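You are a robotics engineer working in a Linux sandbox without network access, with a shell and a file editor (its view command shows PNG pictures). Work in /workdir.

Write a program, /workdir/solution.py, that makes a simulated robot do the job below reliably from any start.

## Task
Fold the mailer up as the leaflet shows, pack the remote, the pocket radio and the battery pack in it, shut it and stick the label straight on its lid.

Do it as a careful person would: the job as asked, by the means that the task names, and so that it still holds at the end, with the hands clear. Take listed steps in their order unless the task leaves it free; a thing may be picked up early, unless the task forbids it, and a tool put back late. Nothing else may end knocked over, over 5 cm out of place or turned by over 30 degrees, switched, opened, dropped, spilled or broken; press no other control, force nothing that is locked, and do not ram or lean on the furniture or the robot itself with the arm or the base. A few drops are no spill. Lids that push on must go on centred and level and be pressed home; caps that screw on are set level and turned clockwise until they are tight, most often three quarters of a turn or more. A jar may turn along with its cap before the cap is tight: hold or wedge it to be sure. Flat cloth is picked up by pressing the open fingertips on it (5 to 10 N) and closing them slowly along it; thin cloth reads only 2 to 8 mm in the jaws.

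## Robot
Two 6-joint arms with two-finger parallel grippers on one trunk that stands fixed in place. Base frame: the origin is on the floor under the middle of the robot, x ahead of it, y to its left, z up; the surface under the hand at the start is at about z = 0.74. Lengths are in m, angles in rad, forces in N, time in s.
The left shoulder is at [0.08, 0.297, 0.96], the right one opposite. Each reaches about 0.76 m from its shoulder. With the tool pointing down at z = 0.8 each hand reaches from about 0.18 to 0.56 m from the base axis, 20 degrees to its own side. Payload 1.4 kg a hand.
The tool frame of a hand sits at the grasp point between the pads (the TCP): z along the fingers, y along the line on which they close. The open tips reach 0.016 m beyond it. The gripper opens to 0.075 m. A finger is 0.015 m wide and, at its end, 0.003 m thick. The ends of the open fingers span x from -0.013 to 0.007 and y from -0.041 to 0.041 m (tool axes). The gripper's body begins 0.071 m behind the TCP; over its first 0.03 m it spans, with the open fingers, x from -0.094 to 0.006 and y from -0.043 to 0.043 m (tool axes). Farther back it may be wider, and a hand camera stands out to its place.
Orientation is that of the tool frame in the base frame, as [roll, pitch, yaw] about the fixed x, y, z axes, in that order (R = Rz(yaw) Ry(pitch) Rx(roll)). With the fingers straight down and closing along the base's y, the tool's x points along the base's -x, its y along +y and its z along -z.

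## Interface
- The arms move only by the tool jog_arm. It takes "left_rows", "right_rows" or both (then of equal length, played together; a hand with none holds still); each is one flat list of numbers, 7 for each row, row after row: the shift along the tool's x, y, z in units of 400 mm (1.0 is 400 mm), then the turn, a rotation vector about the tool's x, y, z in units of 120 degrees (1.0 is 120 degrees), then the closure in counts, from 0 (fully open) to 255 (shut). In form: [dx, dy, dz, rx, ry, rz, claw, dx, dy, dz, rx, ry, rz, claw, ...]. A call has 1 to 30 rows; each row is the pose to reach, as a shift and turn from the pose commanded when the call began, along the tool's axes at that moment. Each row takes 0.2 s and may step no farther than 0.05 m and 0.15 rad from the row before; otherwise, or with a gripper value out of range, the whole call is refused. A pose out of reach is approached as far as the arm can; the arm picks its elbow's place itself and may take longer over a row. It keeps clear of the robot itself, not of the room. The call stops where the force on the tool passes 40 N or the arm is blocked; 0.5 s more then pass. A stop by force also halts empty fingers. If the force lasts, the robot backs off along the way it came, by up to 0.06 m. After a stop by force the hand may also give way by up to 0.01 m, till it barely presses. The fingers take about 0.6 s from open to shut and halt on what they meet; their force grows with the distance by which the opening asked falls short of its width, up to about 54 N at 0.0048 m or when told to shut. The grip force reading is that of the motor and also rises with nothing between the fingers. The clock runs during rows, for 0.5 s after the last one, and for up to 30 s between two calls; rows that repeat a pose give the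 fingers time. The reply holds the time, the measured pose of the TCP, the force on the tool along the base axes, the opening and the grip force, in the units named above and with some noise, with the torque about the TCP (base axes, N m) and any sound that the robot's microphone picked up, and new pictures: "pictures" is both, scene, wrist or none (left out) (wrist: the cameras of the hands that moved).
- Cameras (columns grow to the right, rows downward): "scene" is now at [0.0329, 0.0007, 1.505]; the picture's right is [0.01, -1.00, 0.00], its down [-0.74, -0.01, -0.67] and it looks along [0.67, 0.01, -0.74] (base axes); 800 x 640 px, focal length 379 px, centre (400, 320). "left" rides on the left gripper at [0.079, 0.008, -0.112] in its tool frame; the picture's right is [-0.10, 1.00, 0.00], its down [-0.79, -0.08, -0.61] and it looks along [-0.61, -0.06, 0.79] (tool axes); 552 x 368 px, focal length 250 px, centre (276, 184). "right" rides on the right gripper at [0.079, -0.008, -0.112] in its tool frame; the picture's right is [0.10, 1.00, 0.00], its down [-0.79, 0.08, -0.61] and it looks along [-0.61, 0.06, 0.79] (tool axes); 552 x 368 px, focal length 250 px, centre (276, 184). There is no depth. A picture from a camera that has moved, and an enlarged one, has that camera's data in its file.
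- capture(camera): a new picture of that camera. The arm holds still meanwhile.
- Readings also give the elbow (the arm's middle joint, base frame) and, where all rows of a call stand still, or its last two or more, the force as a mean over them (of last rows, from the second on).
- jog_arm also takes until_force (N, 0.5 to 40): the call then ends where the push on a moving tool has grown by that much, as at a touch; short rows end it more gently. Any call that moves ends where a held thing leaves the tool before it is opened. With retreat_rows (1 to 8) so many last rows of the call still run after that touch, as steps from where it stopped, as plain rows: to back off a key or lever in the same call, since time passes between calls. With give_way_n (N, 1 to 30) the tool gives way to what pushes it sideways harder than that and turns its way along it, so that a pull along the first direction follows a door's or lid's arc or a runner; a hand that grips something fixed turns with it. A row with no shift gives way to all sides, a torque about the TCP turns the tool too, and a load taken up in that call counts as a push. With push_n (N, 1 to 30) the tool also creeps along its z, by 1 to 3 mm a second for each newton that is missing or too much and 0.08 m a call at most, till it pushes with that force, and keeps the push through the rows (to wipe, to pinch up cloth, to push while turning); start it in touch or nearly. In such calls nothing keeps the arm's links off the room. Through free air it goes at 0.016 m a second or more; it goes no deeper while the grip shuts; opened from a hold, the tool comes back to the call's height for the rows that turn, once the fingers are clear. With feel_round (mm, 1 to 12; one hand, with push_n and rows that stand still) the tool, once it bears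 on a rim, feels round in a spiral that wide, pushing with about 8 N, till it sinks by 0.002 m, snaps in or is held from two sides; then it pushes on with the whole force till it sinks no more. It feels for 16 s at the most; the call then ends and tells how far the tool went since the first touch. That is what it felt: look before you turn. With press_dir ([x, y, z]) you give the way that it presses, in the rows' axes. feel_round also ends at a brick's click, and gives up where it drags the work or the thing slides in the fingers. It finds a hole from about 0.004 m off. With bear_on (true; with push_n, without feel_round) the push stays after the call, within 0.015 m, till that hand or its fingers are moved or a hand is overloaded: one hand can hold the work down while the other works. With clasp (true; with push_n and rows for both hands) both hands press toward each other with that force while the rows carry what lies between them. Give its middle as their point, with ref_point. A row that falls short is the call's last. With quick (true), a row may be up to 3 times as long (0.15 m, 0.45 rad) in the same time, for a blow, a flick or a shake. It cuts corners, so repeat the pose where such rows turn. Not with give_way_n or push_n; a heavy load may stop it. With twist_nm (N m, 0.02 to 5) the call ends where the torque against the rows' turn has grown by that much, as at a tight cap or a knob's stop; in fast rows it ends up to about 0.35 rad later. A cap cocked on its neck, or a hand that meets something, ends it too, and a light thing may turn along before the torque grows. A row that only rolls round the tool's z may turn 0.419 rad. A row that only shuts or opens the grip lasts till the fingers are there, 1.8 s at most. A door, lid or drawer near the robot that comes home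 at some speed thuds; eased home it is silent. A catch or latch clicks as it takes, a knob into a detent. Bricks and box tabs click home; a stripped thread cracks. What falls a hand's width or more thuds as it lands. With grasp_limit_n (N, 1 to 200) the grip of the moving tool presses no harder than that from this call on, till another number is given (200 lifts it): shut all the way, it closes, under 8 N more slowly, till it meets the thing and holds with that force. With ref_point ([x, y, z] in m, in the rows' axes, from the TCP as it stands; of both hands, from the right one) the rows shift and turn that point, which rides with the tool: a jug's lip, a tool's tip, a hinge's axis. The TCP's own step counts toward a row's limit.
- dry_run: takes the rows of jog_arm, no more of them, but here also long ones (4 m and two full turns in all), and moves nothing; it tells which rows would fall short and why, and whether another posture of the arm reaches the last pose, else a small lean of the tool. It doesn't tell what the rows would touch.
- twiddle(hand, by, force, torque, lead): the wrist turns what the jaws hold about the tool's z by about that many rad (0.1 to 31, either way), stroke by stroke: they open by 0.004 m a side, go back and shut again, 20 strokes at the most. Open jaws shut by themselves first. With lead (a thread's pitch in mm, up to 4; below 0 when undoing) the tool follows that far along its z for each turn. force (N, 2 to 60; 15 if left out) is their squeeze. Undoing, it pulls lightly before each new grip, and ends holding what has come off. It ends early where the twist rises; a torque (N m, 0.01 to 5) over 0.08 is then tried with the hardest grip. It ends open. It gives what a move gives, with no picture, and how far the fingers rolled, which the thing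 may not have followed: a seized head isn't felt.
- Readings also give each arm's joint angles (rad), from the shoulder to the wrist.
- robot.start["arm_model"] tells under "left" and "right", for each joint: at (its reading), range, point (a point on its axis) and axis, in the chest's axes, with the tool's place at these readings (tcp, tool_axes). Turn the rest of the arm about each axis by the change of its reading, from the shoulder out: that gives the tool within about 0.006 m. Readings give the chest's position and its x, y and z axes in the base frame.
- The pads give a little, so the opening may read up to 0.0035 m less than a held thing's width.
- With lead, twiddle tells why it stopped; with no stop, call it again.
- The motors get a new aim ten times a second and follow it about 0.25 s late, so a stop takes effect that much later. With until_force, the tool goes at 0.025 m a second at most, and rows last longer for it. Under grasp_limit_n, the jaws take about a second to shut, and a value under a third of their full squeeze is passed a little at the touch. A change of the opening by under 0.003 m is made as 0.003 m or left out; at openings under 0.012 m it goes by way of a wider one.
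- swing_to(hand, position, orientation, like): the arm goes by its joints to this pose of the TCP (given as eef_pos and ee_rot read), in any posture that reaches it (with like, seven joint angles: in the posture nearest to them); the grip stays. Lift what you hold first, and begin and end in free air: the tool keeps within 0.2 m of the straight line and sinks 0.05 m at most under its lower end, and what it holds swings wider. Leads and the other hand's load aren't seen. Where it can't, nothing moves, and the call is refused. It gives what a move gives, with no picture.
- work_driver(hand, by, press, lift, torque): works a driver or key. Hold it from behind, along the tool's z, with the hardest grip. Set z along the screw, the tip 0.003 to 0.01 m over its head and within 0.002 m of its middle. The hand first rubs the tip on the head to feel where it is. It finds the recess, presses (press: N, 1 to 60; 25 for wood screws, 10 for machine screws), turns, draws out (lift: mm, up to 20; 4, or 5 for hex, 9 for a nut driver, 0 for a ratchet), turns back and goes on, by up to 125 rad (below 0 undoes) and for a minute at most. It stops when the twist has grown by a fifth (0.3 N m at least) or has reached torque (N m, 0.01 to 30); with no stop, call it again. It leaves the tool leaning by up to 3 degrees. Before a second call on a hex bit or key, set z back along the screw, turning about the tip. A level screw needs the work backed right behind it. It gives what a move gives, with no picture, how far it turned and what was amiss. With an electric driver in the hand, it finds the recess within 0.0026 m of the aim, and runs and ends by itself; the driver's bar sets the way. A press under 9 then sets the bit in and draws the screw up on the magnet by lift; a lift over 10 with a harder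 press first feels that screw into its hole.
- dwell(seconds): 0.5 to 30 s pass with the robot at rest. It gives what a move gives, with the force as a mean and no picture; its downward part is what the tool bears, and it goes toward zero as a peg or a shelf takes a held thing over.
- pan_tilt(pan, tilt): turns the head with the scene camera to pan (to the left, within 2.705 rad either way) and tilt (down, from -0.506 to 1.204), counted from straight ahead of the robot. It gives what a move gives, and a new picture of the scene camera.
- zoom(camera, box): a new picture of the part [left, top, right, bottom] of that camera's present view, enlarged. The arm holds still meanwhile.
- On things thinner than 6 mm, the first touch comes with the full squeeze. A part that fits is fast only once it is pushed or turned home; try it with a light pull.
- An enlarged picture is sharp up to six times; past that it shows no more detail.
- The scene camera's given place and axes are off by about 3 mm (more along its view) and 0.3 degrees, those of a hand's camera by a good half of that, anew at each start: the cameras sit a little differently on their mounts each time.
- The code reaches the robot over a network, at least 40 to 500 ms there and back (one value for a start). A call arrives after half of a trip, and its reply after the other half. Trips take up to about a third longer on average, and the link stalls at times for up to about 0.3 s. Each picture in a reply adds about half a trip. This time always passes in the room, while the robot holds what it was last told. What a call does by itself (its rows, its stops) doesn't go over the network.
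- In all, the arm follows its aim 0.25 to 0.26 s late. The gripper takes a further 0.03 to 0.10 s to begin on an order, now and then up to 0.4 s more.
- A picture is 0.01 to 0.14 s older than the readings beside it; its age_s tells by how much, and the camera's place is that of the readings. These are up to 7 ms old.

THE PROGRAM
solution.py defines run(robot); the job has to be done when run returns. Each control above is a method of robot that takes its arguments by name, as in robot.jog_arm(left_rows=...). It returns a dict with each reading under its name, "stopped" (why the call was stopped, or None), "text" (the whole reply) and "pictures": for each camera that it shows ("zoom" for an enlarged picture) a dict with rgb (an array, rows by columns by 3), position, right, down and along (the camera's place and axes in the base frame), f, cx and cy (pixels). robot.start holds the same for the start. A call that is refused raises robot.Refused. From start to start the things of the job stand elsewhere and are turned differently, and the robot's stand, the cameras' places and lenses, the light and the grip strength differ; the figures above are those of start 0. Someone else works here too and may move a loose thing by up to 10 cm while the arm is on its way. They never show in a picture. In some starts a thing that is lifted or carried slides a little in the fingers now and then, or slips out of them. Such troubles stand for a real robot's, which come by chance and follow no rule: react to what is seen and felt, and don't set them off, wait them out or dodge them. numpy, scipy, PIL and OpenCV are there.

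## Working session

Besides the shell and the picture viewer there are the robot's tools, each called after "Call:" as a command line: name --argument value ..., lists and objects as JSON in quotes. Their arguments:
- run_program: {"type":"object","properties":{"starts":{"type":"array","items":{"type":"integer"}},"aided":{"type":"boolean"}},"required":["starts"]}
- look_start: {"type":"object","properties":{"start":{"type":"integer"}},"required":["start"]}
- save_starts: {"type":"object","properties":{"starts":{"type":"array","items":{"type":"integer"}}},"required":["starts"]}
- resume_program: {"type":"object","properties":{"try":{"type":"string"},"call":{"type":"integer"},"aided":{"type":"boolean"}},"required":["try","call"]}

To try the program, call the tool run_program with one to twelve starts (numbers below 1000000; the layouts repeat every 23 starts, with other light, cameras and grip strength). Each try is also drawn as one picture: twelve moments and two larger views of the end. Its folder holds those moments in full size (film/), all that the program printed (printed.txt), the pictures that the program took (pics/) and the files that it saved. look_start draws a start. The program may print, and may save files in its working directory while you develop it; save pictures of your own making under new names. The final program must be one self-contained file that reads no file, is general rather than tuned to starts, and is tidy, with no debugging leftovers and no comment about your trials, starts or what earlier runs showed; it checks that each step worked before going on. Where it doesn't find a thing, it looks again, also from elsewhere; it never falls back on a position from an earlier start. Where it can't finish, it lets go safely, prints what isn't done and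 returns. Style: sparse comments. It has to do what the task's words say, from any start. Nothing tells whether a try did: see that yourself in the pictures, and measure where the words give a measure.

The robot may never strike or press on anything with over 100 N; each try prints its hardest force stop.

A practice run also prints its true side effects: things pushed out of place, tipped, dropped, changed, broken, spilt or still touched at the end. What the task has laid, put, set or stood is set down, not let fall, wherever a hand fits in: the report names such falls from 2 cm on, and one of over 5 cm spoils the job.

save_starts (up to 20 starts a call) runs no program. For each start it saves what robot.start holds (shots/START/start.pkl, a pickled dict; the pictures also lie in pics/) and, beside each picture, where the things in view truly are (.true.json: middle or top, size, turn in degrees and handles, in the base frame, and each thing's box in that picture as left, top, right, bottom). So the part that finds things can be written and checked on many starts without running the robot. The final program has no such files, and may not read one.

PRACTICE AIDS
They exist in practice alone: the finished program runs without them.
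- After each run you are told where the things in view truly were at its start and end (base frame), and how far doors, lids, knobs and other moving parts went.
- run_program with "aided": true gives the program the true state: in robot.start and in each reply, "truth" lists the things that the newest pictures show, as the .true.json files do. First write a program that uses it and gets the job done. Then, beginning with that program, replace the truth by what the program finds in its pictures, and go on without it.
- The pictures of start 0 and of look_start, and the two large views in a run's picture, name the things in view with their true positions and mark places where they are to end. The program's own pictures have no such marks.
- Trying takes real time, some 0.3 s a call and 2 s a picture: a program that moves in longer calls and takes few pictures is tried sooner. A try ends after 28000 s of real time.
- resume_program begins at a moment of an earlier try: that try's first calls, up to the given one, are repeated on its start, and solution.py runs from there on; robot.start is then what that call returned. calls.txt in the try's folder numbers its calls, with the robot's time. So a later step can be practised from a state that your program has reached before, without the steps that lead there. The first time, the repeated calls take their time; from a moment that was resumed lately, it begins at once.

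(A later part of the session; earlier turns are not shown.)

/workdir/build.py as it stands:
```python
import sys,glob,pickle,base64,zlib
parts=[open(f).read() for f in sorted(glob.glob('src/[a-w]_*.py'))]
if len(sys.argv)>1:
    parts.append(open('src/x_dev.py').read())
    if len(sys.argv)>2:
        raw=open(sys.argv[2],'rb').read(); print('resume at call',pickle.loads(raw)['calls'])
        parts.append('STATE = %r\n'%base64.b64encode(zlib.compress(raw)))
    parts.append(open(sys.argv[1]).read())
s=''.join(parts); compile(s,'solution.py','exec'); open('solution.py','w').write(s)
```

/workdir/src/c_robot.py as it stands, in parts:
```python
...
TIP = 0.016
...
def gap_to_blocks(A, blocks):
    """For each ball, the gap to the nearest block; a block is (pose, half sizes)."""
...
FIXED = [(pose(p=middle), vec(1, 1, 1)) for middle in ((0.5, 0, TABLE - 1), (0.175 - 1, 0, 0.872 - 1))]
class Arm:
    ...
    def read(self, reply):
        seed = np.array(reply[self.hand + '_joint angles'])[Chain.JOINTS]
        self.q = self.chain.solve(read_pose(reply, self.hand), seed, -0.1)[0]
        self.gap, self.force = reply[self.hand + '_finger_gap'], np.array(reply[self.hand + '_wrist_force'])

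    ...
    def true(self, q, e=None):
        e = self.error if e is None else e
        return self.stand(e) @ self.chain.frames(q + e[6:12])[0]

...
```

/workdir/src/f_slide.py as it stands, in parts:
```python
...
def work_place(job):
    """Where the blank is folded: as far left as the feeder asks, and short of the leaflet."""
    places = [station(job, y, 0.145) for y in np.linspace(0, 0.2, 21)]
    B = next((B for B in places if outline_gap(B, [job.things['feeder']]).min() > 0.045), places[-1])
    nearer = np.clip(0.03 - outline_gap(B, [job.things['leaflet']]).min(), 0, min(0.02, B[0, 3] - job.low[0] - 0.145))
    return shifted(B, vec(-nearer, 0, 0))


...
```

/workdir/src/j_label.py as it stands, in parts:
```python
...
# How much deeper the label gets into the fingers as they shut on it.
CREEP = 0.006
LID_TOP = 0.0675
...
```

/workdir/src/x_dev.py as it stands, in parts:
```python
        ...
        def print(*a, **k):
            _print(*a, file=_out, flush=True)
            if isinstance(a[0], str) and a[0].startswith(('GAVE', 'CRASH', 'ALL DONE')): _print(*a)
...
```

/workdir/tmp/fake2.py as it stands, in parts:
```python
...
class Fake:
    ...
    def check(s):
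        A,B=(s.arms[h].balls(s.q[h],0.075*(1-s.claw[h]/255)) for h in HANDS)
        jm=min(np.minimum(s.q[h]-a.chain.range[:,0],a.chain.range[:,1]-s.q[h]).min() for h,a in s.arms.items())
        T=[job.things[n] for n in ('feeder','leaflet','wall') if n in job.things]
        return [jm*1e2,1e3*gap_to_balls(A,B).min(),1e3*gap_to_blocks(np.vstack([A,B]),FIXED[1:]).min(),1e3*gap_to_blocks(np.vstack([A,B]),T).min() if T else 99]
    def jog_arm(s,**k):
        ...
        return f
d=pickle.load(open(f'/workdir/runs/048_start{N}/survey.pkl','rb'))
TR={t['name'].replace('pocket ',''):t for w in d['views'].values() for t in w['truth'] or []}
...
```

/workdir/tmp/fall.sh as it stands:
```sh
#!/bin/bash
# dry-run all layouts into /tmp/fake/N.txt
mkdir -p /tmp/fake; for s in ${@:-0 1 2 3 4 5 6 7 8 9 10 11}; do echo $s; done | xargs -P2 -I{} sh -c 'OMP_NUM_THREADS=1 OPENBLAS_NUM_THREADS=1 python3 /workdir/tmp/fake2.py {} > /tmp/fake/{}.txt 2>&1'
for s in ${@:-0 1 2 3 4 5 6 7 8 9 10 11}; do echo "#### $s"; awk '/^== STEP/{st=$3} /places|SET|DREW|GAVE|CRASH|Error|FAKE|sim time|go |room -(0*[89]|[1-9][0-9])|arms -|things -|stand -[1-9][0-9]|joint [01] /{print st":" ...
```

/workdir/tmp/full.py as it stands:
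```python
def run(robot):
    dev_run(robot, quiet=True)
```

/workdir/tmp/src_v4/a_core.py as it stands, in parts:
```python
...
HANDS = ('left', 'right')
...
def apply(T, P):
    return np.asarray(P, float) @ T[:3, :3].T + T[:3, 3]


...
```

```bash
cd /workdir; sed -i "s#d=pickle.load(open(f'/workdir/runs/048_start{N}/survey.pkl','rb'))#d=pickle.load(open(f'/workdir/runs/{\"048\" if N<12 else \"057\"}_start{N}/survey.pkl','rb'))#" tmp/fake2.py; sed -i 's/^CREEP = 0.006/CREEP = 0.009/' src/j_label.py; time tmp/fall.sh 12 13 14 15 16 17 18 19 20 21 22 2>&1 | grep -v "FAKE holder\|SET" | awk '/ call /{k=$1; if(c[k]++>=3) next} /^####/{delete c} {print}' | cut -c1-140
```

```text
#### 12
1:places [0.475 0.   ] [0.43 0.  ] [0.43 0.05]
4:   call 41 rows 4 ['right'] joint 83 arms -0 stand 90 things 212 <<<<<<
19:  choose the battery pack l [0.0, 0.0, 0.0, 34.0, -1.0, 0.0] room -10 slack 0.57 topL:-10@3/fin15 innerL:-9@3/fin15 outerL:-6@3/fin15 bea
20:  choose the lid l [165.0, 40.0, 45.0] room -8 slack 0.47 wingL:-8@1/fin12 flap:-7@1/fin14 lid:-2@1/fin8
26:sim time 894 calls 356 looks 39 cpu 29
#### 13
1:places [0.378 0.   ] [0.39 0.  ] [0.39 0.05]
2:   call 32 rows 10 ['right'] joint 15 arms 341 stand -15 things 290 <<<<<<
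4:  choose a place to hold the mailer r [70.0, 0.0, 180.0, 42.0, 0.0] room -10 slack 0.79 arm:-10@0/fin13 fearR:-9@5/fin15 front:0@5/fin11
4:   call 58 rows 28 ['left'] joint 47 arms 8 stand -10 things 123 <<<<<<
4:   call 59 rows 8 ['right'] joint 74 arms 3 stand -10 things 191 <<<<<<
25:   call 343 rows 10 ['left'] joint 37 arms -2 stand 25 things 211 <<<<<<
26:   call 364 rows 5 ['right'] joint 66 arms -5 stand 64 things 221 <<<<<<
26:sim time 914 calls 377 looks 37 cpu 31
#### 14
1:places [0.424 0.   ] [0.39 0.  ] [0.39 0.05]
4:   call 77 rows 4 ['right'] joint 76 arms -0 stand 44 things 249 <<<<<<
24:  choose the label r [0.0, 1.0, 40.0, 25.0] room -23 slack 0.06 stand:-23@4/arm8
26:sim time 951 calls 392 looks 39 cpu 31
#### 15
1:places [0.487 0.03 ] [0.442 0.19 ] [0.442 0.05 ]
4:   call 80 rows 4 ['right'] joint 82 arms -0 stand 103 things 67 <<<<<<
5:   call 91 rows 8 ['right'] joint 75 arms 350 stand 127 things -1 <<<<<<
5:   call 92 rows 23 ['left'] joint 67 arms 232 stand 127 things -1 <<<<<<
5:   call 93 rows 3 ['left'] joint 82 arms 226 stand 127 things -1 <<<<<<
8:  choose an ear l [-5.0, 0.0, 45.0, 180.0] room -13 slack 0.35 wingL:-13@14/body6 bearL:-5@0/fin9
20:  choose the lid l [165.0, 40.0, 45.0] room -8 slack 0.41 wingL:-8@1/fin12 flap:-7@1/fin14 lid:-2@1/fin8
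25:   call 362 rows 10 ['left'] joint 39 arms -6 stand 60 things 133 <<<<<<
26:sim time 963 calls 392 looks 41 cpu 34
#### 16
1:places [0.376 0.12 ] [0.39 0.16] [0.39 0.07]
2:   call 44 rows 18 ['right'] joint 15 arms 223 stand -13 things 110 <<<<<<
14:  choose the top of a wall r [25.0, 135.0] room -8 slack 0.80 wingR:-8@0/body3
23:  choose a wing r [55.0, 0.0] room -14 slack 0.63 flap:-14@1/fin10
25:   call 360 rows 10 ['left'] joint 30 arms -3 stand 24 things 71 <<<<<<
26:sim time 938 calls 392 looks 38 cpu 34
#### 17
1:places [0.39 0.  ] [0.39 0.12] [0.39 0.05]
25:   call 361 rows 10 ['left'] joint 37 arms -2 stand 25 things 192 <<<<<<
26:sim time 956 calls 392 looks 41 cpu 32
#### 18
1:places [0.3789 0.    ] [0.39 0.06] [0.39 0.05]
23:  choose a wing r [55.0, 0.0] room -14 slack 0.63 flap:-14@1/fin10
24:  choose the label r [30.0, 1.0, 40.0, 32.0] room -14 slack 0.03 stand:-14@4/arm5 wall:-11@0/arm5 outerR:-3@3/fin10 topR:-2@3/fin10
25:   call 361 rows 15 ['left'] joint 61 arms -3 stand 29 things 194 <<<<<<
26:sim time 947 calls 393 looks 39 cpu 34
#### 19
1:places [0.421 0.   ] [0.39 0.04] [0.39 0.05]
4:   call 52 rows 4 ['right'] joint 75 arms -0 stand 38 things 128 <<<<<<
18:  choose the radio l [0.0, 0.0, 0.0, 43.0, -1.0, 0.0] room -12 slack 0.59 topL:-12@3/body11 outerL:-11@3/body11 innerL:-9@3/body11 fearL:
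25:   call 332 rows 15 ['left'] joint 61 arms -3 stand 29 things 167 <<<<<<
26:sim time 893 calls 364 looks 38 cpu 32
#### 20
1:places [0.39 0.  ] [0.39 0.12] [0.39 0.05]
25:   call 350 rows 10 ['left'] joint 37 arms -2 stand 25 things 157 <<<<<<
26:sim time 938 calls 381 looks 38 cpu 34
#### 21
1:places [0.37 0.  ] [0.39 0.06] [0.39 0.05]
2:   call 44 rows 10 ['right'] joint 15 arms 339 stand -18 things 176 <<<<<<
4:  choose a place to hold the mailer r [70.0, 0.0, 180.0, 42.0, 0.0] room -10 slack 0.79 arm:-10@0/fin13 fearR:-9@5/fin15 front:0@5/fin11
4:   call 70 rows 22 ['left'] joint 22 arms 12 stand -15 things 110 <<<<<<
4:   call 71 rows 8 ['right'] joint 74 arms 6 stand -15 things 110 <<<<<<
23:  choose a wing r [55.0, 0.0] room -14 slack 0.63 flap:-14@1/fin10
25:   call 354 rows 10 ['left'] joint 33 arms -2 stand 24 things 171 <<<<<<
26:sim time 938 calls 388 looks 37 cpu 33
#### 22
1:places [0.3837 0.06  ] [0.39 0.22] [0.39 0.05]
5:   call 63 rows 7 ['right'] joint 44 arms 351 stand 111 things -13 <<<<<<
5:   call 64 rows 23 ['left'] joint 44 arms 262 stand 84 things -13 <<<<<<
5:   call 65 rows 3 ['left'] joint 44 arms 248 stand 84 things -13 <<<<<<
20:   call 261 rows 4 ['right'] joint 15 arms 409 stand 75 things -5 <<<<<<
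20:   call 262 rows 14 ['left'] joint 16 arms 282 stand 75 things -5 <<<<<<
20:   call 263 rows 21 ['left'] joint 25 arms 164 stand 75 things -5 <<<<<<
21:   call 265 rows 17 ['left'] joint 10 arms 243 stand 75 things -5 <<<<<<
21:   call 266 rows 2 ['left'] joint 31 arms 203 stand 75 things -5 <<<<<<
21:   call 267 rows 1 ['left'] joint 32 arms 215 stand 75 things -5 <<<<<<
22:   call 281 rows 14 ['left'] joint 15 arms 228 stand 75 things -5 <<<<<<
25:   call 336 rows 10 ['left'] joint 37 arms -2 stand 25 things 108 <<<<<<
26:   call 355 rows 5 ['right'] joint 66 arms -5 stand 64 things 208 <<<<<<
26:sim time 909 calls 368 looks 38 cpu 33
real	3m17.117s
user	5m45.192s
sys	0m11.246s
```

```bash
cd /workdir; cat > /tmp/p.py <<'E'
s=open('/workdir/tmp/fake2.py').read()
s=s.replace("""        return [jm*1e2,""","""        for h,X in zip(HANDS,(A,B)):
            g=gap_to_blocks(X,FIXED[1:])
            if g.min()<-0.006 and os.environ.get('V'): print('     STAND',s.n,h,g.argmin(),(X[g.argmin()]*1e3).round(),'tip',(apply(s.arms[h].true(s.q[h]),[0,0,TIP])*1e3).round())
            if T:
                g=gap_to_blocks(X,T)
                if g.min()<-0.006 and os.environ.get('V'): print('     THING',s.n,h,g.argmin(),(X[g.argmin()]*1e3).round(),'%.0f'%(g.min()*1e3),'tip',(apply(s.arms[h].true(s.q[h]),[0,0,TIP])*1e3).round())
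        return [jm*1e2,""")
open('/workdir/tmp/fake2.py','w').write(s)
E
python3 /tmp/p.py; V=1 python3 tmp/fake2.py 21 6 | grep -v "^CHECK" | cut -c1-160 | head -70;  V=1 python3 tmp/fake2.py 22 6 | grep  "THING\|choose" | cut -c1-160 | awk '/THING/{if(c++>5)next}{print}'
```

```text
== STEP 0 find the things
low [ 0.201 -0.733] high [0.93  0.563]
== STEP 1 lay the mailer straight
places [0.37 0.  ] [0.39 0.06] [0.39 0.05]
  choose the remote l [0.0, 0.0, 0.0, 0.0, 1.0, 0.0] room 29 slack 0.46
  SET remote [0.42 0.34]
  choose the battery pack l [0.0, 0.0, 0.0, 12.0, -1.0, 0.0] room 29 slack 0.41
  SET battery pack [0.5  0.28]
  choose the radio l [2.0, 0.0, 0.0, -12.0, -1.0, 0.0] room 24 slack 0.53
  SET radio [0.3  0.34]
slide {'left': array([-0.18 , -0.02 ,  0.003]), 'right': array([ 0.16 , -0.04 ,  0.003])} 5 [0.37 0.  ] -90.0
== STEP 2 crease the front wall
     STAND 44 right 53 [170. -25. 863.  13.] tip [234. -33. 778.]
   call 44 rows 10 ['right'] joint 15 arms 339 stand -18 things 176 <<<<<<
   call 45 rows 2 ['right'] joint 15 arms 357 stand 2 things 222 <<<<<<
   call 57 rows 5 ['right'] joint 15 arms 355 stand -5 things 202 <<<<<<
== STEP 3 crease the back wall
  choose the lid l [20.0, 0.4] room 5 slack 0.45
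  choose a place to hold the mailer r [0.0, 25.0, 140.0, 45.0, -60.0] room 16 slack 0.63
== STEP 4 raise the front wall
  choose the front wall l [10.0, 20.0, 12.0] room -7 slack 0.95 stand:-7@0/fin15
  choose a place to hold the mailer r [70.0, 0.0, 180.0, 42.0, 0.0] room -10 slack 0.79 arm:-10@0/fin13 fearR:-9@5/fin15 front:0@5/fin11
     STAND 70 left 38 [179.  13. 854.  13.] tip [242.  11. 780.]
     STAND 70 left 38 [173.  14. 828.  13.] tip [239.   8. 757.]
   call 70 rows 22 ['left'] joint 22 arms 12 stand -15 things 110 <<<<<<
     STAND 71 left 38 [173.  14. 828.  13.] tip [239.   8. 757.]
     STAND 71 left 38 [173.  14. 828.  13.] tip [239.   8. 757.]
     STAND 71 left 38 [173.  14. 828.  13.] tip [239.   8. 757.]
     STAND 71 left 38 [173.  14. 828.  13.] tip [239.   8. 757.]
     STAND 71 left 38 [173.  14. 828.  13.] tip [239.   8. 757.]
   call 71 rows 8 ['right'] joint 74 arms 6 stand -15 things 110 <<<<<<
  choose the front wall l [10.0, 35.0, 20.0] room 4 slack 0.78
  choose a place to hold the mailer r [70.0, 32.0, 180.0, 35.0, 0.0] room 5 slack 0.99
   call 77 rows 4 ['left'] joint 75 arms 10 stand -2 things 106 <<<<<<
   call 78 rows 4 ['right'] joint 75 arms 32 stand -2 things 85 <<<<<<
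   call 79 rows 8 ['right'] joint 75 arms 45 stand -2 things 85 <<<<<<
== STEP 5 raise the back wall
  choose the lid l [16.0, 50.0, -90.0] room -3 slack 0.76 wingL:-3@0/fin9 lid:-2@12/body12 flap:-1@4/fin9
  choose a place to hold the mailer r [205.0, 10.0, 180.0, 35.0, 0.0] room 21 slack 0.53
sim time 220 calls 103 looks 6 cpu 12
  choose the battery pack l [1.0, 0.0, 0.0, 0.0, -1.0, 0.0] room 29 slack 0.37
  choose the lid l [20.0, 0.4] room 5 slack 0.39
  choose a place to hold the mailer r [0.0, 25.0, 140.0, 45.0, -60.0] room 16 slack 0.90
  choose the front wall l [10.0, 20.0, 20.0] room 4 slack 0.59
  choose a place to hold the mailer r [70.0, 0.0, 180.0, 35.0, 0.0] room -5 slack 1.04 fearR:-5@5/fin15 arm:-5@0/fin13 front:-2@5/fin15
  choose the front wall l [15.0, 20.0, 20.0] room 10 slack 0.59
  choose a place to hold the mailer r [70.0, 32.0, 180.0, 35.0, 0.0] room 5 slack 1.02
  choose the lid l [16.0, 50.0, -90.0] room -3 slack 0.65 wingL:-3@0/fin9 lid:-2@12/body12 flap:-1@4/fin9
  choose a place to hold the mailer r [205.0, 10.0, 195.0, 35.0, 0.0] room -0 slack 0.44 feeder:-0@0/body11
     THING 63 right 20 [ 385. -256.  814.   12.] -13 tip [ 346. -173.  709.]
     THING 64 right 20 [ 385. -256.  814.   12.] -13 tip [ 346. -173.  709.]
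     THING 64 right 20 [ 385. -256.  814.   12.] -13 tip [ 346. -173.  709.]
     THING 64 right 20 [ 385. -256.  814.   12.] -13 tip [ 346. -173.  709.]
     THING 64 right 20 [ 385. -256.  814.   12.] -13 tip [ 346. -173.  709.]
     THING 64 right 20 [ 385. -256.  814.   12.] -13 tip [ 346. -173.  709.]
```

```bash
cd /workdir; sed -i 's/0, min(0.02, B\[0, 3\] - job.low\[0\] - 0.145))/0, min(0.008, B[0, 3] - job.low[0] - 0.145))/' src/f_slide.py; grep -n "nearer" src/f_slide.py; python3 build.py tmp/full.py; rm -rf tmp/src_v5; cp -r src tmp/src_v5
```

```text
19:    nearer = np.clip(0.03 - outline_gap(B, [job.things['leaflet']]).min(), 0, min(0.008, B[0, 3] - job.low[0] - 0.145))
20:    return shifted(B, vec(-nearer, 0, 0))
```

Call:
run_program --starts '[12,13,14,15,16,17,18,19,20,21,22,1]' --aided true

```text
start 12: the program ran to its end; ended at 271 s after 136 calls; force stops 0; side effects: none; picture: runs/058_start12/film.png
truly, at the start (base frame, m): mailer middle [0.449, 0.077, 0.741], turned -110.0 degrees; remote middle [0.414, 0.432, 0.748], turned 77.0 degrees; mailer inside top [0.452, 0.076, 0.743], turned -110.0 degrees; pocket radio middle [0.545, 0.373, 0.749], turned -29.0 degrees; battery pack middle [0.657, 0.389, 0.748], turned 9.0 degrees; label middle [0.668, -0.373, 0.815], turned -53.0 degrees; mailer right front ear middle [0.316, -0.012, 0.741], turned to -0.0 degrees (shut 90.0, open 0.0); mailer right wall top middle [0.391, -0.085, 0.741], turned to 0.0 degrees (shut 90.0, open 0.0); mailer right outer wall middle [0.403, -0.051, 0.741], turned to 0.0 degrees (shut 90.0, open 0.0); mailer right inner wall middle [0.379, -0.118, 0.741], turned to 0.0 degrees (shut 90.0, open 0.0); mailer front wall middle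 [0.358, 0.109, 0.741], turned to 0.0 degrees (shut 90.0, open 0.0); mailer right back ear middle [0.495, -0.076, 0.741], turned to 0.0 degrees (shut 90.0, open 0.0); mailer back wall middle [0.54, 0.045, 0.741], turned to -0.0 degrees (shut 90.0, open 0.0); mailer left front ear middle [0.402, 0.23, 0.741], turned to -0.0 degrees (shut 90.0, open 0.0); mailer left outer wall middle [0.494, 0.205, 0.741], turned to 0.0 degrees (shut 90.0, open 0.0); mailer right lid wing middle [0.591, -0.097, 0.741], turned to 0.0 degrees (shut 90.0, open 0.0)
truly, at the end (base frame, m): mailer middle [0.494, -0.001, 0.742], turned -88.0 degrees; remote middle [0.414, 0.432, 0.748], turned 77.0 degrees; mailer inside top [0.498, 0.0, 0.743], turned -88.0 degrees; pocket radio middle [0.545, 0.373, 0.749], turned -29.0 degrees; battery pack middle [0.657, 0.389, 0.748], turned 9.0 degrees; label middle [0.668, -0.373, 0.815], turned -53.0 degrees; mailer front wall middle [0.398, -0.005, 0.742], turned to 0.1 degrees (shut 90.0, open 0.0); mailer right front ear middle [0.404, -0.133, 0.742], turned to 0.1 degrees (shut 90.0, open 0.0); mailer right outer wall middle [0.5, -0.136, 0.742], turned to 0.0 degrees (shut 90.0, open 0.0); mailer left front ear middle [0.394, 0.124, 0.742], turned to 0.3 degrees (shut 90.0, open 0.0); mailer right wall top middle [0.501, -0.172, 0.742], turned to -0.1 degrees (shut 90.0, open 0.0); mailer right inner wall middle [0.503, -0.208, 0.742], turned to 0.1 degrees (shut 90.0, open 0.0); mailer left outer wall middle [0.488, 0.135, 0.742], turned to 0.1 degrees (shut 90.0, open 0.0); mailer back wall middle [0.591, 0.003, 0.742], turned to -0.0 degrees (shut 90.0, open 0.0); mailer right back ear middle [0.595, -0.125, 0.742], turned to 0.0 degrees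 (shut 90.0, open 0.0); mailer left wall top middle [0.487, 0.171, 0.742], turned to -0.1 degrees (shut 90.0, open 0.0)
truly, parts that move: mailer right front ear turns from 90 (shut) to 0 (open) degrees: -0 at the start, -0 to 0.2 on the way, 0.1 at the end; mailer right wall top turns from 90 (shut) to 0 (open) degrees: 0 at the start, -0.2 to 0 on the way, -0.1 at the end; mailer right outer wall turns from 90 (shut) to 0 (open) degrees: 0 at the start, 0 to 0.5 on the way, 0 at the end; mailer right inner wall turns from 90 (shut) to 0 (open) degrees: 0 at the start, 0 to 0.2 on the way, 0.1 at the end; mailer front wall turns from 90 (shut) to 0 (open) degrees: 0 at the start, 0 to 2.9 on the way, 0.1 at the end; mailer right back ear turns from 90 (shut) to 0 (open) degrees: 0 at the start, 0 to 0 on the way, 0 at the end; mailer back wall turns from 90 (shut) to 0 (open) degrees: -0 at the start, -0.1 to -0 on the way, -0 at the end; mailer left front ear turns from 90 (shut) to 0 (open) degrees: -0 at the start, -0 to 0.3 on the way, 0.3 at the end
GAVE UP crease the front wall ['insist:2405']

start 13: the program ran to its end; ended at 1019 s after 480 calls; force stops 1, the hardest at 40 N; side effects: none; picture: runs/058_start13/film.png
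truly, at the start (base frame, m): mailer middle [0.336, -0.076, 0.741], turned -77.0 degrees; remote middle [0.413, 0.374, 0.748], turned 177.0 degrees; mailer inside top [0.34, -0.075, 0.743], turned -77.0 degrees; pocket radio middle [0.288, 0.27, 0.749], turned 45.0 degrees; battery pack middle [0.471, 0.227, 0.748], turned -144.0 degrees; label middle [0.542, -0.438, 0.815], turned -72.0 degrees; mailer front wall middle [0.243, -0.099, 0.741], turned to 0.0 degrees (shut 90.0, open 0.0); mailer left inner wall middle [0.288, 0.125, 0.741], turned to 0.0 degrees (shut 90.0, open 0.0); mailer right outer wall middle [0.368, -0.209, 0.741], turned to 0.0 degrees (shut 90.0, open 0.0); mailer right front ear middle [0.274, -0.224, 0.741], turned to -0.0 degrees (shut 90.0, open 0.0); mailer left wall top middle [0.296, 0.091, 0.741], turned to 0.0 degrees (shut 90.0, open 0.0); mailer back wall middle [0.43, -0.054, 0.741], turned to -0.0 degrees (shut 90.0, open 0.0); mailer left outer wall middle [0.305, 0.056, 0.741], turned to 0.0 degrees (shut 90.0, open 0.0); mailer right wall top middle [0.376, -0.243, 0.741], turned to 0.0 degrees (shut 90.0, open 0.0); mailer left front ear middle [0.214, 0.027, 0.741], turned to -0.0 degrees (shut 90.0, open 0.0); mailer right back ear middle [0.459, -0.179, 0.741], turned to 0.0 degrees (shut 90.0, open 0.0)
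truly, at the end (base frame, m): mailer middle [0.386, 0.046, 0.741], turned -91.0 degrees; remote middle [0.424, 0.045, 0.751], turned 88.0 degrees; pocket radio middle [0.366, 0.018, 0.752], turned -101.0 degrees; battery pack middle [0.368, 0.098, 0.751], turned 89.0 degrees; label middle [0.392, 0.023, 0.806], turned -90.0 degrees; mailer left wall top middle [0.387, 0.147, 0.807], turned to 82.3 degrees (shut 90.0, open 0.0); mailer left front ear middle [0.351, 0.147, 0.773], turned to 89.6 degrees (shut 90.0, open 0.0); label feeder middle [0.566, -0.431, 0.777], turned -72.0 degrees; mailer left outer wall middle [0.387, 0.15, 0.774], turned to 89.6 degrees (shut 90.0, open 0.0); mailer left inner wall middle [0.387, 0.143, 0.775], turned to 97.0 degrees (shut 90.0, open 0.0); mailer left lid wing middle [0.387, 0.138, 0.78], turned to 91.6 degrees (shut 90.0, open 0.0); mailer right wall top middle [0.384, -0.054, 0.807], turned to 83.3 degrees (shut 90.0, open 0.0)
truly, parts that move: mailer front wall turns from 90 (shut) to 0 (open) degrees: 0 at the start, 0 to 137.6 on the way, 89.4 at the end; mailer left inner wall turns from 90 (shut) to 0 (open) degrees: 0 at the start, 0 to 106.9 on the way, 97 at the end; mailer right outer wall turns from 90 (shut) to 0 (open) degrees: 0 at the start, -0.7 to 90.4 on the way, 89.6 at the end; mailer right front ear turns from 90 (shut) to 0 (open) degrees: -0 at the start, -5.6 to 152.6 on the way, 89.6 at the end; mailer left wall top turns from 90 (shut) to 0 (open) degrees: 0 at the start, -0.2 to 98.2 on the way, 82.3 at the end; mailer back wall turns from 90 (shut) to 0 (open) degrees: -0 at the start, -1 to 147.5 on the way, 90.9 at the end; mailer left outer wall turns from 90 (shut) to 0 (open) degrees: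 0 at the start, 0 to 90.4 on the way, 89.6 at the end; mailer right wall top turns from 90 (shut) to 0 (open) degrees: 0 at the start, -0.4 to 98.1 on the way, 83.3 at the end
ALL DONE

start 14: the program ran to its end; ended at 339 s after 173 calls; force stops 0; side effects: none; picture: runs/058_start14/film.png
truly, at the start (base frame, m): mailer middle [0.423, -0.101, 0.741], turned -118.0 degrees; remote middle [0.63, 0.218, 0.748], turned 175.0 degrees; mailer inside top [0.427, -0.103, 0.743], turned -118.0 degrees; pocket radio middle [0.491, 0.216, 0.749], turned 69.0 degrees; battery pack middle [0.648, -0.001, 0.748], turned -24.0 degrees; label middle [0.567, -0.483, 0.815], turned -50.0 degrees; mailer right outer wall middle [0.36, -0.222, 0.741], turned to 0.0 degrees (shut 90.0, open 0.0); mailer right wall top middle [0.343, -0.253, 0.741], turned to 0.0 degrees (shut 90.0, open 0.0); mailer right inner wall middle [0.327, -0.285, 0.741], turned to 0.0 degrees (shut 90.0, open 0.0); mailer left front ear middle [0.399, 0.057, 0.741], turned to -0.0 degrees (shut 90.0, open 0.0); mailer right front ear middle [0.279, -0.171, 0.741], turned to -0.0 degrees (shut 90.0, open 0.0); mailer right back ear middle [0.448, -0.259, 0.741], turned to 0.0 degrees (shut 90.0, open 0.0); mailer front wall middle [0.338, -0.056, 0.741], turned to 0.0 degrees (shut 90.0, open 0.0); mailer left outer wall middle [0.487, 0.019, 0.741], turned to 0.0 degrees (shut 90.0, open 0.0); mailer back wall middle [0.509, -0.146, 0.741], turned to -0.0 degrees (shut 90.0, open 0.0); mailer left wall top middle [0.503, 0.051, 0.741], turned to 0.0 degrees (shut 90.0, open 0.0)
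truly, at the end (base frame, m): mailer middle [0.435, -0.001, 0.742], turned -89.0 degrees; remote middle [0.453, 0.357, 0.748], turned 180.0 degrees; mailer inside top [0.439, -0.001, 0.743], turned -89.0 degrees; pocket radio middle [0.44, 0.435, 0.749], turned 0.0 degrees; battery pack middle [0.542, 0.257, 0.748], turned -44.0 degrees; label middle [0.567, -0.483, 0.815], turned -50.0 degrees; mailer front wall middle [0.339, -0.003, 0.742], turned to 0.1 degrees (shut 90.0, open 0.0); mailer right front ear middle [0.342, -0.131, 0.742], turned to 0.3 degrees (shut 90.0, open 0.0); mailer right outer wall middle [0.438, -0.137, 0.742], turned to 0.2 degrees (shut 90.0, open 0.0); mailer left front ear middle [0.337, 0.126, 0.742], turned to 0.1 degrees (shut 90.0, open 0.0); mailer right wall top middle [0.438, -0.173, 0.742], turned to -0.1 degrees (shut 90.0, open 0.0); mailer right inner wall middle [0.439, -0.208, 0.742], turned to 0.1 degrees (shut 90.0, open 0.0); mailer left outer wall middle [0.433, 0.135, 0.742], turned to 0.1 degrees (shut 90.0, open 0.0); mailer back wall middle [0.532, 0.001, 0.742], turned to -0.1 degrees (shut 90.0, open 0.0); mailer right back ear middle [0.533, -0.128, 0.742], turned to 0.0 degrees (shut 90.0, open 0.0); mailer left wall top middle [0.432, 0.171, 0.742], turned to -0.0 degrees (shut 90.0, open 0.0)
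truly, parts that move: mailer right outer wall turns from 90 (shut) to 0 (open) degrees: 0 at the start, -0.1 to 0.3 on the way, 0.2 at the end; mailer right wall top turns from 90 (shut) to 0 (open) degrees: 0 at the start, -0.2 to 0.4 on the way, -0.1 at the end; mailer right inner wall turns from 90 (shut) to 0 (open) degrees: 0 at the start, 0 to 0.2 on the way, 0.1 at the end; mailer left front ear turns from 90 (shut) to 0 (open) degrees: -0 at the start, -0 to 0.2 on the way, 0.1 at the end; mailer right front ear turns from 90 (shut) to 0 (open) degrees: -0 at the start, -0 to 0.3 on the way, 0.3 at the end; mailer right back ear turns from 90 (shut) to 0 (open) degrees: 0 at the start, 0 to 0 on the way, 0 at the end; mailer front wall turns from 90 (shut) to 0 (open) degrees: 0 at the start, 0 to 2.7 on the way, 0.1 at the end; mailer left outer wall turns from 90 (shut) to 0 (open) degrees: 0 at the start, 0 to 0.2 on the way, 0.1 at the end
GAVE UP crease the front wall ['insist:2405']

start 15: the program ran to its end; ended at 481 s after 216 calls; force stops 1, the hardest at 40 N; side effects: none; picture: runs/058_start15/film.png
truly, at the start (base frame, m): mailer middle [0.49, 0.039, 0.741], turned 37.0 degrees; remote middle [0.481, 0.398, 0.748], turned -100.0 degrees; mailer inside top [0.488, 0.042, 0.743], turned 37.0 degrees; pocket radio middle [0.605, 0.378, 0.749], turned -82.0 degrees; battery pack middle [0.603, 0.478, 0.748], turned 123.0 degrees; label middle [0.436, -0.329, 0.815], turned -82.0 degrees; mailer left inner wall middle [0.325, -0.086, 0.741], turned to 0.0 degrees (shut 90.0, open 0.0); mailer left wall top middle [0.353, -0.065, 0.741], turned to 0.0 degrees (shut 90.0, open 0.0); mailer left back ear middle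 [0.33, 0.037, 0.741], turned to 0.0 degrees (shut 90.0, open 0.0); mailer left outer wall middle [0.382, -0.043, 0.741], turned to -0.0 degrees (shut 90.0, open 0.0); mailer left lid wing middle [0.282, 0.122, 0.741], turned to 0.0 degrees (shut 90.0, open 0.0); mailer left front ear middle [0.445, -0.115, 0.741], turned to -0.0 degrees (shut 90.0, open 0.0); mailer back wall middle [0.432, 0.116, 0.741], turned to -0.0 degrees (shut 90.0, open 0.0); mailer lid middle [0.375, 0.191, 0.741], turned to -0.0 degrees (shut 90.0, open 0.0); mailer front wall middle [0.549, -0.038, 0.741], turned to 0.0 degrees (shut 90.0, open 0.0); label feeder middle [0.461, -0.325, 0.777], turned -82.0 degrees
truly, at the end (base frame, m): mailer middle [0.504, 0.033, 0.742], turned -93.0 degrees; remote middle [0.455, 0.416, 0.748], turned -180.0 degrees; mailer inside top [0.508, 0.033, 0.743], turned -93.0 degrees; pocket radio middle [0.413, 0.521, 0.749], turned -90.0 degrees; battery pack middle [0.603, 0.478, 0.748], turned 123.0 degrees; label middle [0.436, -0.329, 0.815], turned -82.0 degrees; label feeder middle [0.461, -0.325, 0.777], turned -82.0 degrees
truly, parts that move: mailer left inner wall turns from 90 (shut) to 0 (open) degrees: 0 at the start, 0 to 0.2 on the way, 0.1 at the end; mailer left wall top turns from 90 (shut) to 0 (open) degrees: 0 at the start, -0.2 to 0.4 on the way, -0.1 at the end; mailer left back ear turns from 90 (shut) to 0 (open) degrees: 0 at the start, 0 to 0.2 on the way, 0.2 at the end; mailer left outer wall turns from 90 (shut) to 0 (open) degrees: -0 at the start, -0.1 to 0.3 on the way, 0 at the end; mailer left lid wing turns from 90 (shut) to 0 (open) degrees: 0 at the start, 0 to 43.1 on the way, 21.6 at the end; mailer left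 front ear turns from 90 (shut) to 0 (open) degrees: -0 at the start, -3.4 to 0.1 on the way, -1.1 at the end; mailer back wall turns from 90 (shut) to 0 (open) degrees: -0 at the start, -0.9 to 88.6 on the way, 39.8 at the end; mailer lid turns from 90 (shut) to 0 (open) degrees: -0 at the start, -0 to 6.7 on the way, 0.3 at the end
GAVE UP raise the back wall ['insist:2405']

start 16: the program ran to its end; ended at 350 s after 183 calls; force stops 0; side effects: none; picture: runs/058_start16/film.png
truly, at the start (base frame, m): mailer middle [0.389, 0.08, 0.741], turned -97.0 degrees; remote middle [0.581, 0.38, 0.748], turned 16.0 degrees; mailer inside top [0.393, 0.079, 0.743], turned -97.0 degrees; pocket radio middle [0.404, 0.416, 0.749], turned 90.0 degrees; battery pack middle [0.562, 0.246, 0.748], turned 178.0 degrees; label middle [0.485, -0.21, 0.815], turned -111.0 degrees; mailer left front ear middle [0.311, 0.219, 0.741], turned to -0.0 degrees (shut 90.0, open 0.0); mailer left inner wall middle [0.415, 0.285, 0.741], turned to 0.0 degrees (shut 90.0, open 0.0); mailer left wall top middle [0.411, 0.25, 0.741], turned to 0.0 degrees (shut 90.0, open 0.0); mailer left outer wall middle [0.406, 0.215, 0.741], turned to 0.0 degrees (shut 90.0, open 0.0); mailer front wall middle [0.294, 0.092, 0.741], turned to 0.0 degrees (shut 90.0, open 0.0); mailer left back ear middle [0.5, 0.195, 0.741], turned to 0.0 degrees (shut 90.0, open 0.0); label feeder middle [0.509, -0.219, 0.777], turned -111.0 degrees; mailer right inner wall middle [0.363, -0.126, 0.741], turned to 0.0 degrees (shut 90.0, open 0.0); mailer back wall middle [0.485, 0.068, 0.741], turned to -0.0 degrees (shut 90.0, open 0.0); mailer right wall top middle [0.368, -0.091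, 0.741], turned to 0.0 degrees (shut 90.0, open 0.0)
truly, at the end (base frame, m): mailer middle [0.398, 0.117, 0.742], turned -89.0 degrees; remote middle [0.399, 0.533, 0.748], turned 0.0 degrees; mailer inside top [0.402, 0.117, 0.743], turned -89.0 degrees; pocket radio middle [0.443, 0.433, 0.749], turned 90.0 degrees; battery pack middle [0.305, 0.452, 0.748], turned -45.0 degrees; label middle [0.485, -0.21, 0.815], turned -111.0 degrees; mailer front wall middle [0.302, 0.115, 0.742], turned to 0.2 degrees (shut 90.0, open 0.0); mailer right front ear middle [0.305, -0.013, 0.742], turned to 0.4 degrees (shut 90.0, open 0.0); mailer right outer wall middle [0.4, -0.019, 0.742], turned to 0.2 degrees (shut 90.0, open 0.0); mailer left front ear middle [0.301, 0.244, 0.742], turned to 0.3 degrees (shut 90.0, open 0.0); mailer right wall top middle [0.401, -0.055, 0.742], turned to -0.1 degrees (shut 90.0, open 0.0); mailer right inner wall middle [0.401, -0.09, 0.742], turned to 0.1 degrees (shut 90.0, open 0.0); mailer left outer wall middle [0.396, 0.253, 0.742], turned to 0.0 degrees (shut 90.0, open 0.0); mailer back wall middle [0.495, 0.118, 0.742], turned to -0.1 degrees (shut 90.0, open 0.0); mailer left wall top middle [0.395, 0.289, 0.742], turned to 0.5 degrees (shut 90.0, open 0.0); mailer left back ear middle [0.491, 0.247, 0.742], turned to 0.1 degrees (shut 90.0, open 0.0)
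truly, parts that move: mailer left front ear turns from 90 (shut) to 0 (open) degrees: -0 at the start, -0 to 0.3 on the way, 0.3 at the end; mailer left inner wall turns from 90 (shut) to 0 (open) degrees: 0 at the start, 0 to 0 on the way, -0 at the end; mailer left wall top turns from 90 (shut) to 0 (open) degrees: 0 at the start, 0 to 0.7 on the way, 0.5 at the end; mailer left outer wall turns from 90 (shut) to 0 (open) degrees: 0 at the start, 0 to 0.2 on the way, 0 at the end; mailer front wall turns from 90 (shut) to 0 (open) degrees: 0 at the start, 0 to 3.3 on the way, 0.2 at the end; mailer left back ear turns from 90 (shut) to 0 (open) degrees: 0 at the start, 0 to 0.1 on the way, 0.1 at the end; mailer right inner wall turns from 90 (shut) to 0 (open) degrees: 0 at the start, 0 to 0.4 on the way, 0.1 at the end; mailer back wall turns from 90 (shut) to 0 (open) degrees: -0 at the start, -0.1 to -0 on the way, -0.1 at the end
GAVE UP crease the front wall ['insist:2405']

start 17: the program ran to its end; ended at 692 s after 317 calls; force stops 0; side effects: parcel front is still touched; picture: runs/058_start17/film.png
truly, at the start (base frame, m): mailer middle [0.451, 0.028, 0.741], turned 156.0 degrees; remote middle [0.39, 0.325, 0.748], turned 90.0 degrees; mailer inside top [0.449, 0.024, 0.743], turned 156.0 degrees; pocket radio middle [0.521, 0.345, 0.749], turned -101.0 degrees; battery pack middle [0.549, 0.239, 0.748], turned 156.0 degrees; label middle [0.405, -0.385, 0.815], turned -90.0 degrees; mailer right front ear middle [0.373, 0.168, 0.741], turned to -0.0 degrees (shut 90.0, open 0.0); mailer right inner wall middle [0.262, 0.114, 0.741], turned to 0.0 degrees (shut 90.0, open 0.0); mailer right wall top middle [0.294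, 0.099, 0.741], turned to 0.0 degrees (shut 90.0, open 0.0); mailer right outer wall middle [0.327, 0.084, 0.741], turned to 0.0 degrees (shut 90.0, open 0.0); mailer right lid wing middle [0.266, -0.099, 0.741], turned to 0.0 degrees (shut 90.0, open 0.0); mailer right back ear middle [0.294, -0.006, 0.741], turned to 0.0 degrees (shut 90.0, open 0.0); mailer front wall middle [0.491, 0.116, 0.741], turned to 0.0 degrees (shut 90.0, open 0.0); mailer lid middle [0.372, -0.146, 0.741], turned to 0.0 degrees (shut 90.0, open 0.0); mailer back wall middle [0.411, -0.06, 0.741], turned to -0.0 degrees (shut 90.0, open 0.0); mailer tuck flap middle [0.334, -0.229, 0.741], turned to -0.0 degrees (shut 90.0, open 0.0)
truly, at the end (base frame, m): mailer middle [0.385, 0.053, 0.742], turned -91.0 degrees; remote middle [0.418, 0.397, 0.748], turned 88.0 degrees; pocket radio middle [0.521, 0.345, 0.749], turned -101.0 degrees; battery pack middle [0.338, 0.381, 0.748], turned -178.0 degrees; mailer front wall middle [0.321, 0.054, 0.774], turned to 90.0 degrees (shut 90.0, open 0.0); mailer right front ear middle [0.349, -0.047, 0.773], turned to 89.6 degrees (shut 90.0, open 0.0); mailer right inner wall middle [0.384, -0.044, 0.776], turned to 98.1 degrees (shut 90.0, open 0.0); mailer right outer wall middle [0.384, -0.051, 0.774], turned to 89.6 degrees (shut 90.0, open 0.0); mailer right wall top middle [0.384, -0.047, 0.807], turned to 81.2 degrees (shut 90.0, open 0.0); mailer back wall middle [0.45, 0.052, 0.774], turned to 88.3 degrees (shut 90.0, open 0.0); mailer left front ear middle [0.351, 0.155, 0.773], turned to 86.9 degrees (shut 90.0, open 0.0); mailer left back ear middle [0.423, 0.153, 0.774], turned to 88.2 degrees (shut 90.0, open 0.0); mailer left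 outer wall middle [0.387, 0.178, 0.766], turned to 48.7 degrees (shut 90.0, open 0.0); mailer lid middle [0.452, 0.052, 0.869], turned to 0.5 degrees (shut 90.0, open 0.0); mailer left wall top middle [0.387, 0.2, 0.794], turned to 20.0 degrees (shut 90.0, open 0.0); mailer right lid wing middle [0.452, -0.064, 0.87], turned to -1.1 degrees (shut 90.0, open 0.0)
truly, parts that move: mailer right front ear turns from 90 (shut) to 0 (open) degrees: -0 at the start, -6.4 to 152.5 on the way, 89.6 at the end; mailer right inner wall turns from 90 (shut) to 0 (open) degrees: 0 at the start, 0 to 109.2 on the way, 98.1 at the end; mailer right wall top turns from 90 (shut) to 0 (open) degrees: 0 at the start, -0.5 to 98.1 on the way, 81.2 at the end; mailer right outer wall turns from 90 (shut) to 0 (open) degrees: 0 at the start, -0.3 to 90.4 on the way, 89.6 at the end; mailer right lid wing turns from 90 (shut) to 0 (open) degrees: 0 at the start, -1.5 to 0.2 on the way, -1.1 at the end; mailer right back ear turns from 90 (shut) to 0 (open) degrees: 0 at the start, -28.8 to 151.6 on the way, 89.6 at the end; mailer front wall turns from 90 (shut) to 0 (open) degrees: 0 at the start, 0 to 138 on the way, 90 at the end; mailer lid turns from 90 (shut) to 0 (open) degrees: 0 at the start, -0.5 to 7.3 on the way, 0.5 at the end
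GAVE UP lock the left side ['insist:2405']

start 18: the program ran to its end; ended at 1102 s after 514 calls; force stops 0; side effects: none; picture: runs/058_start18/film.png
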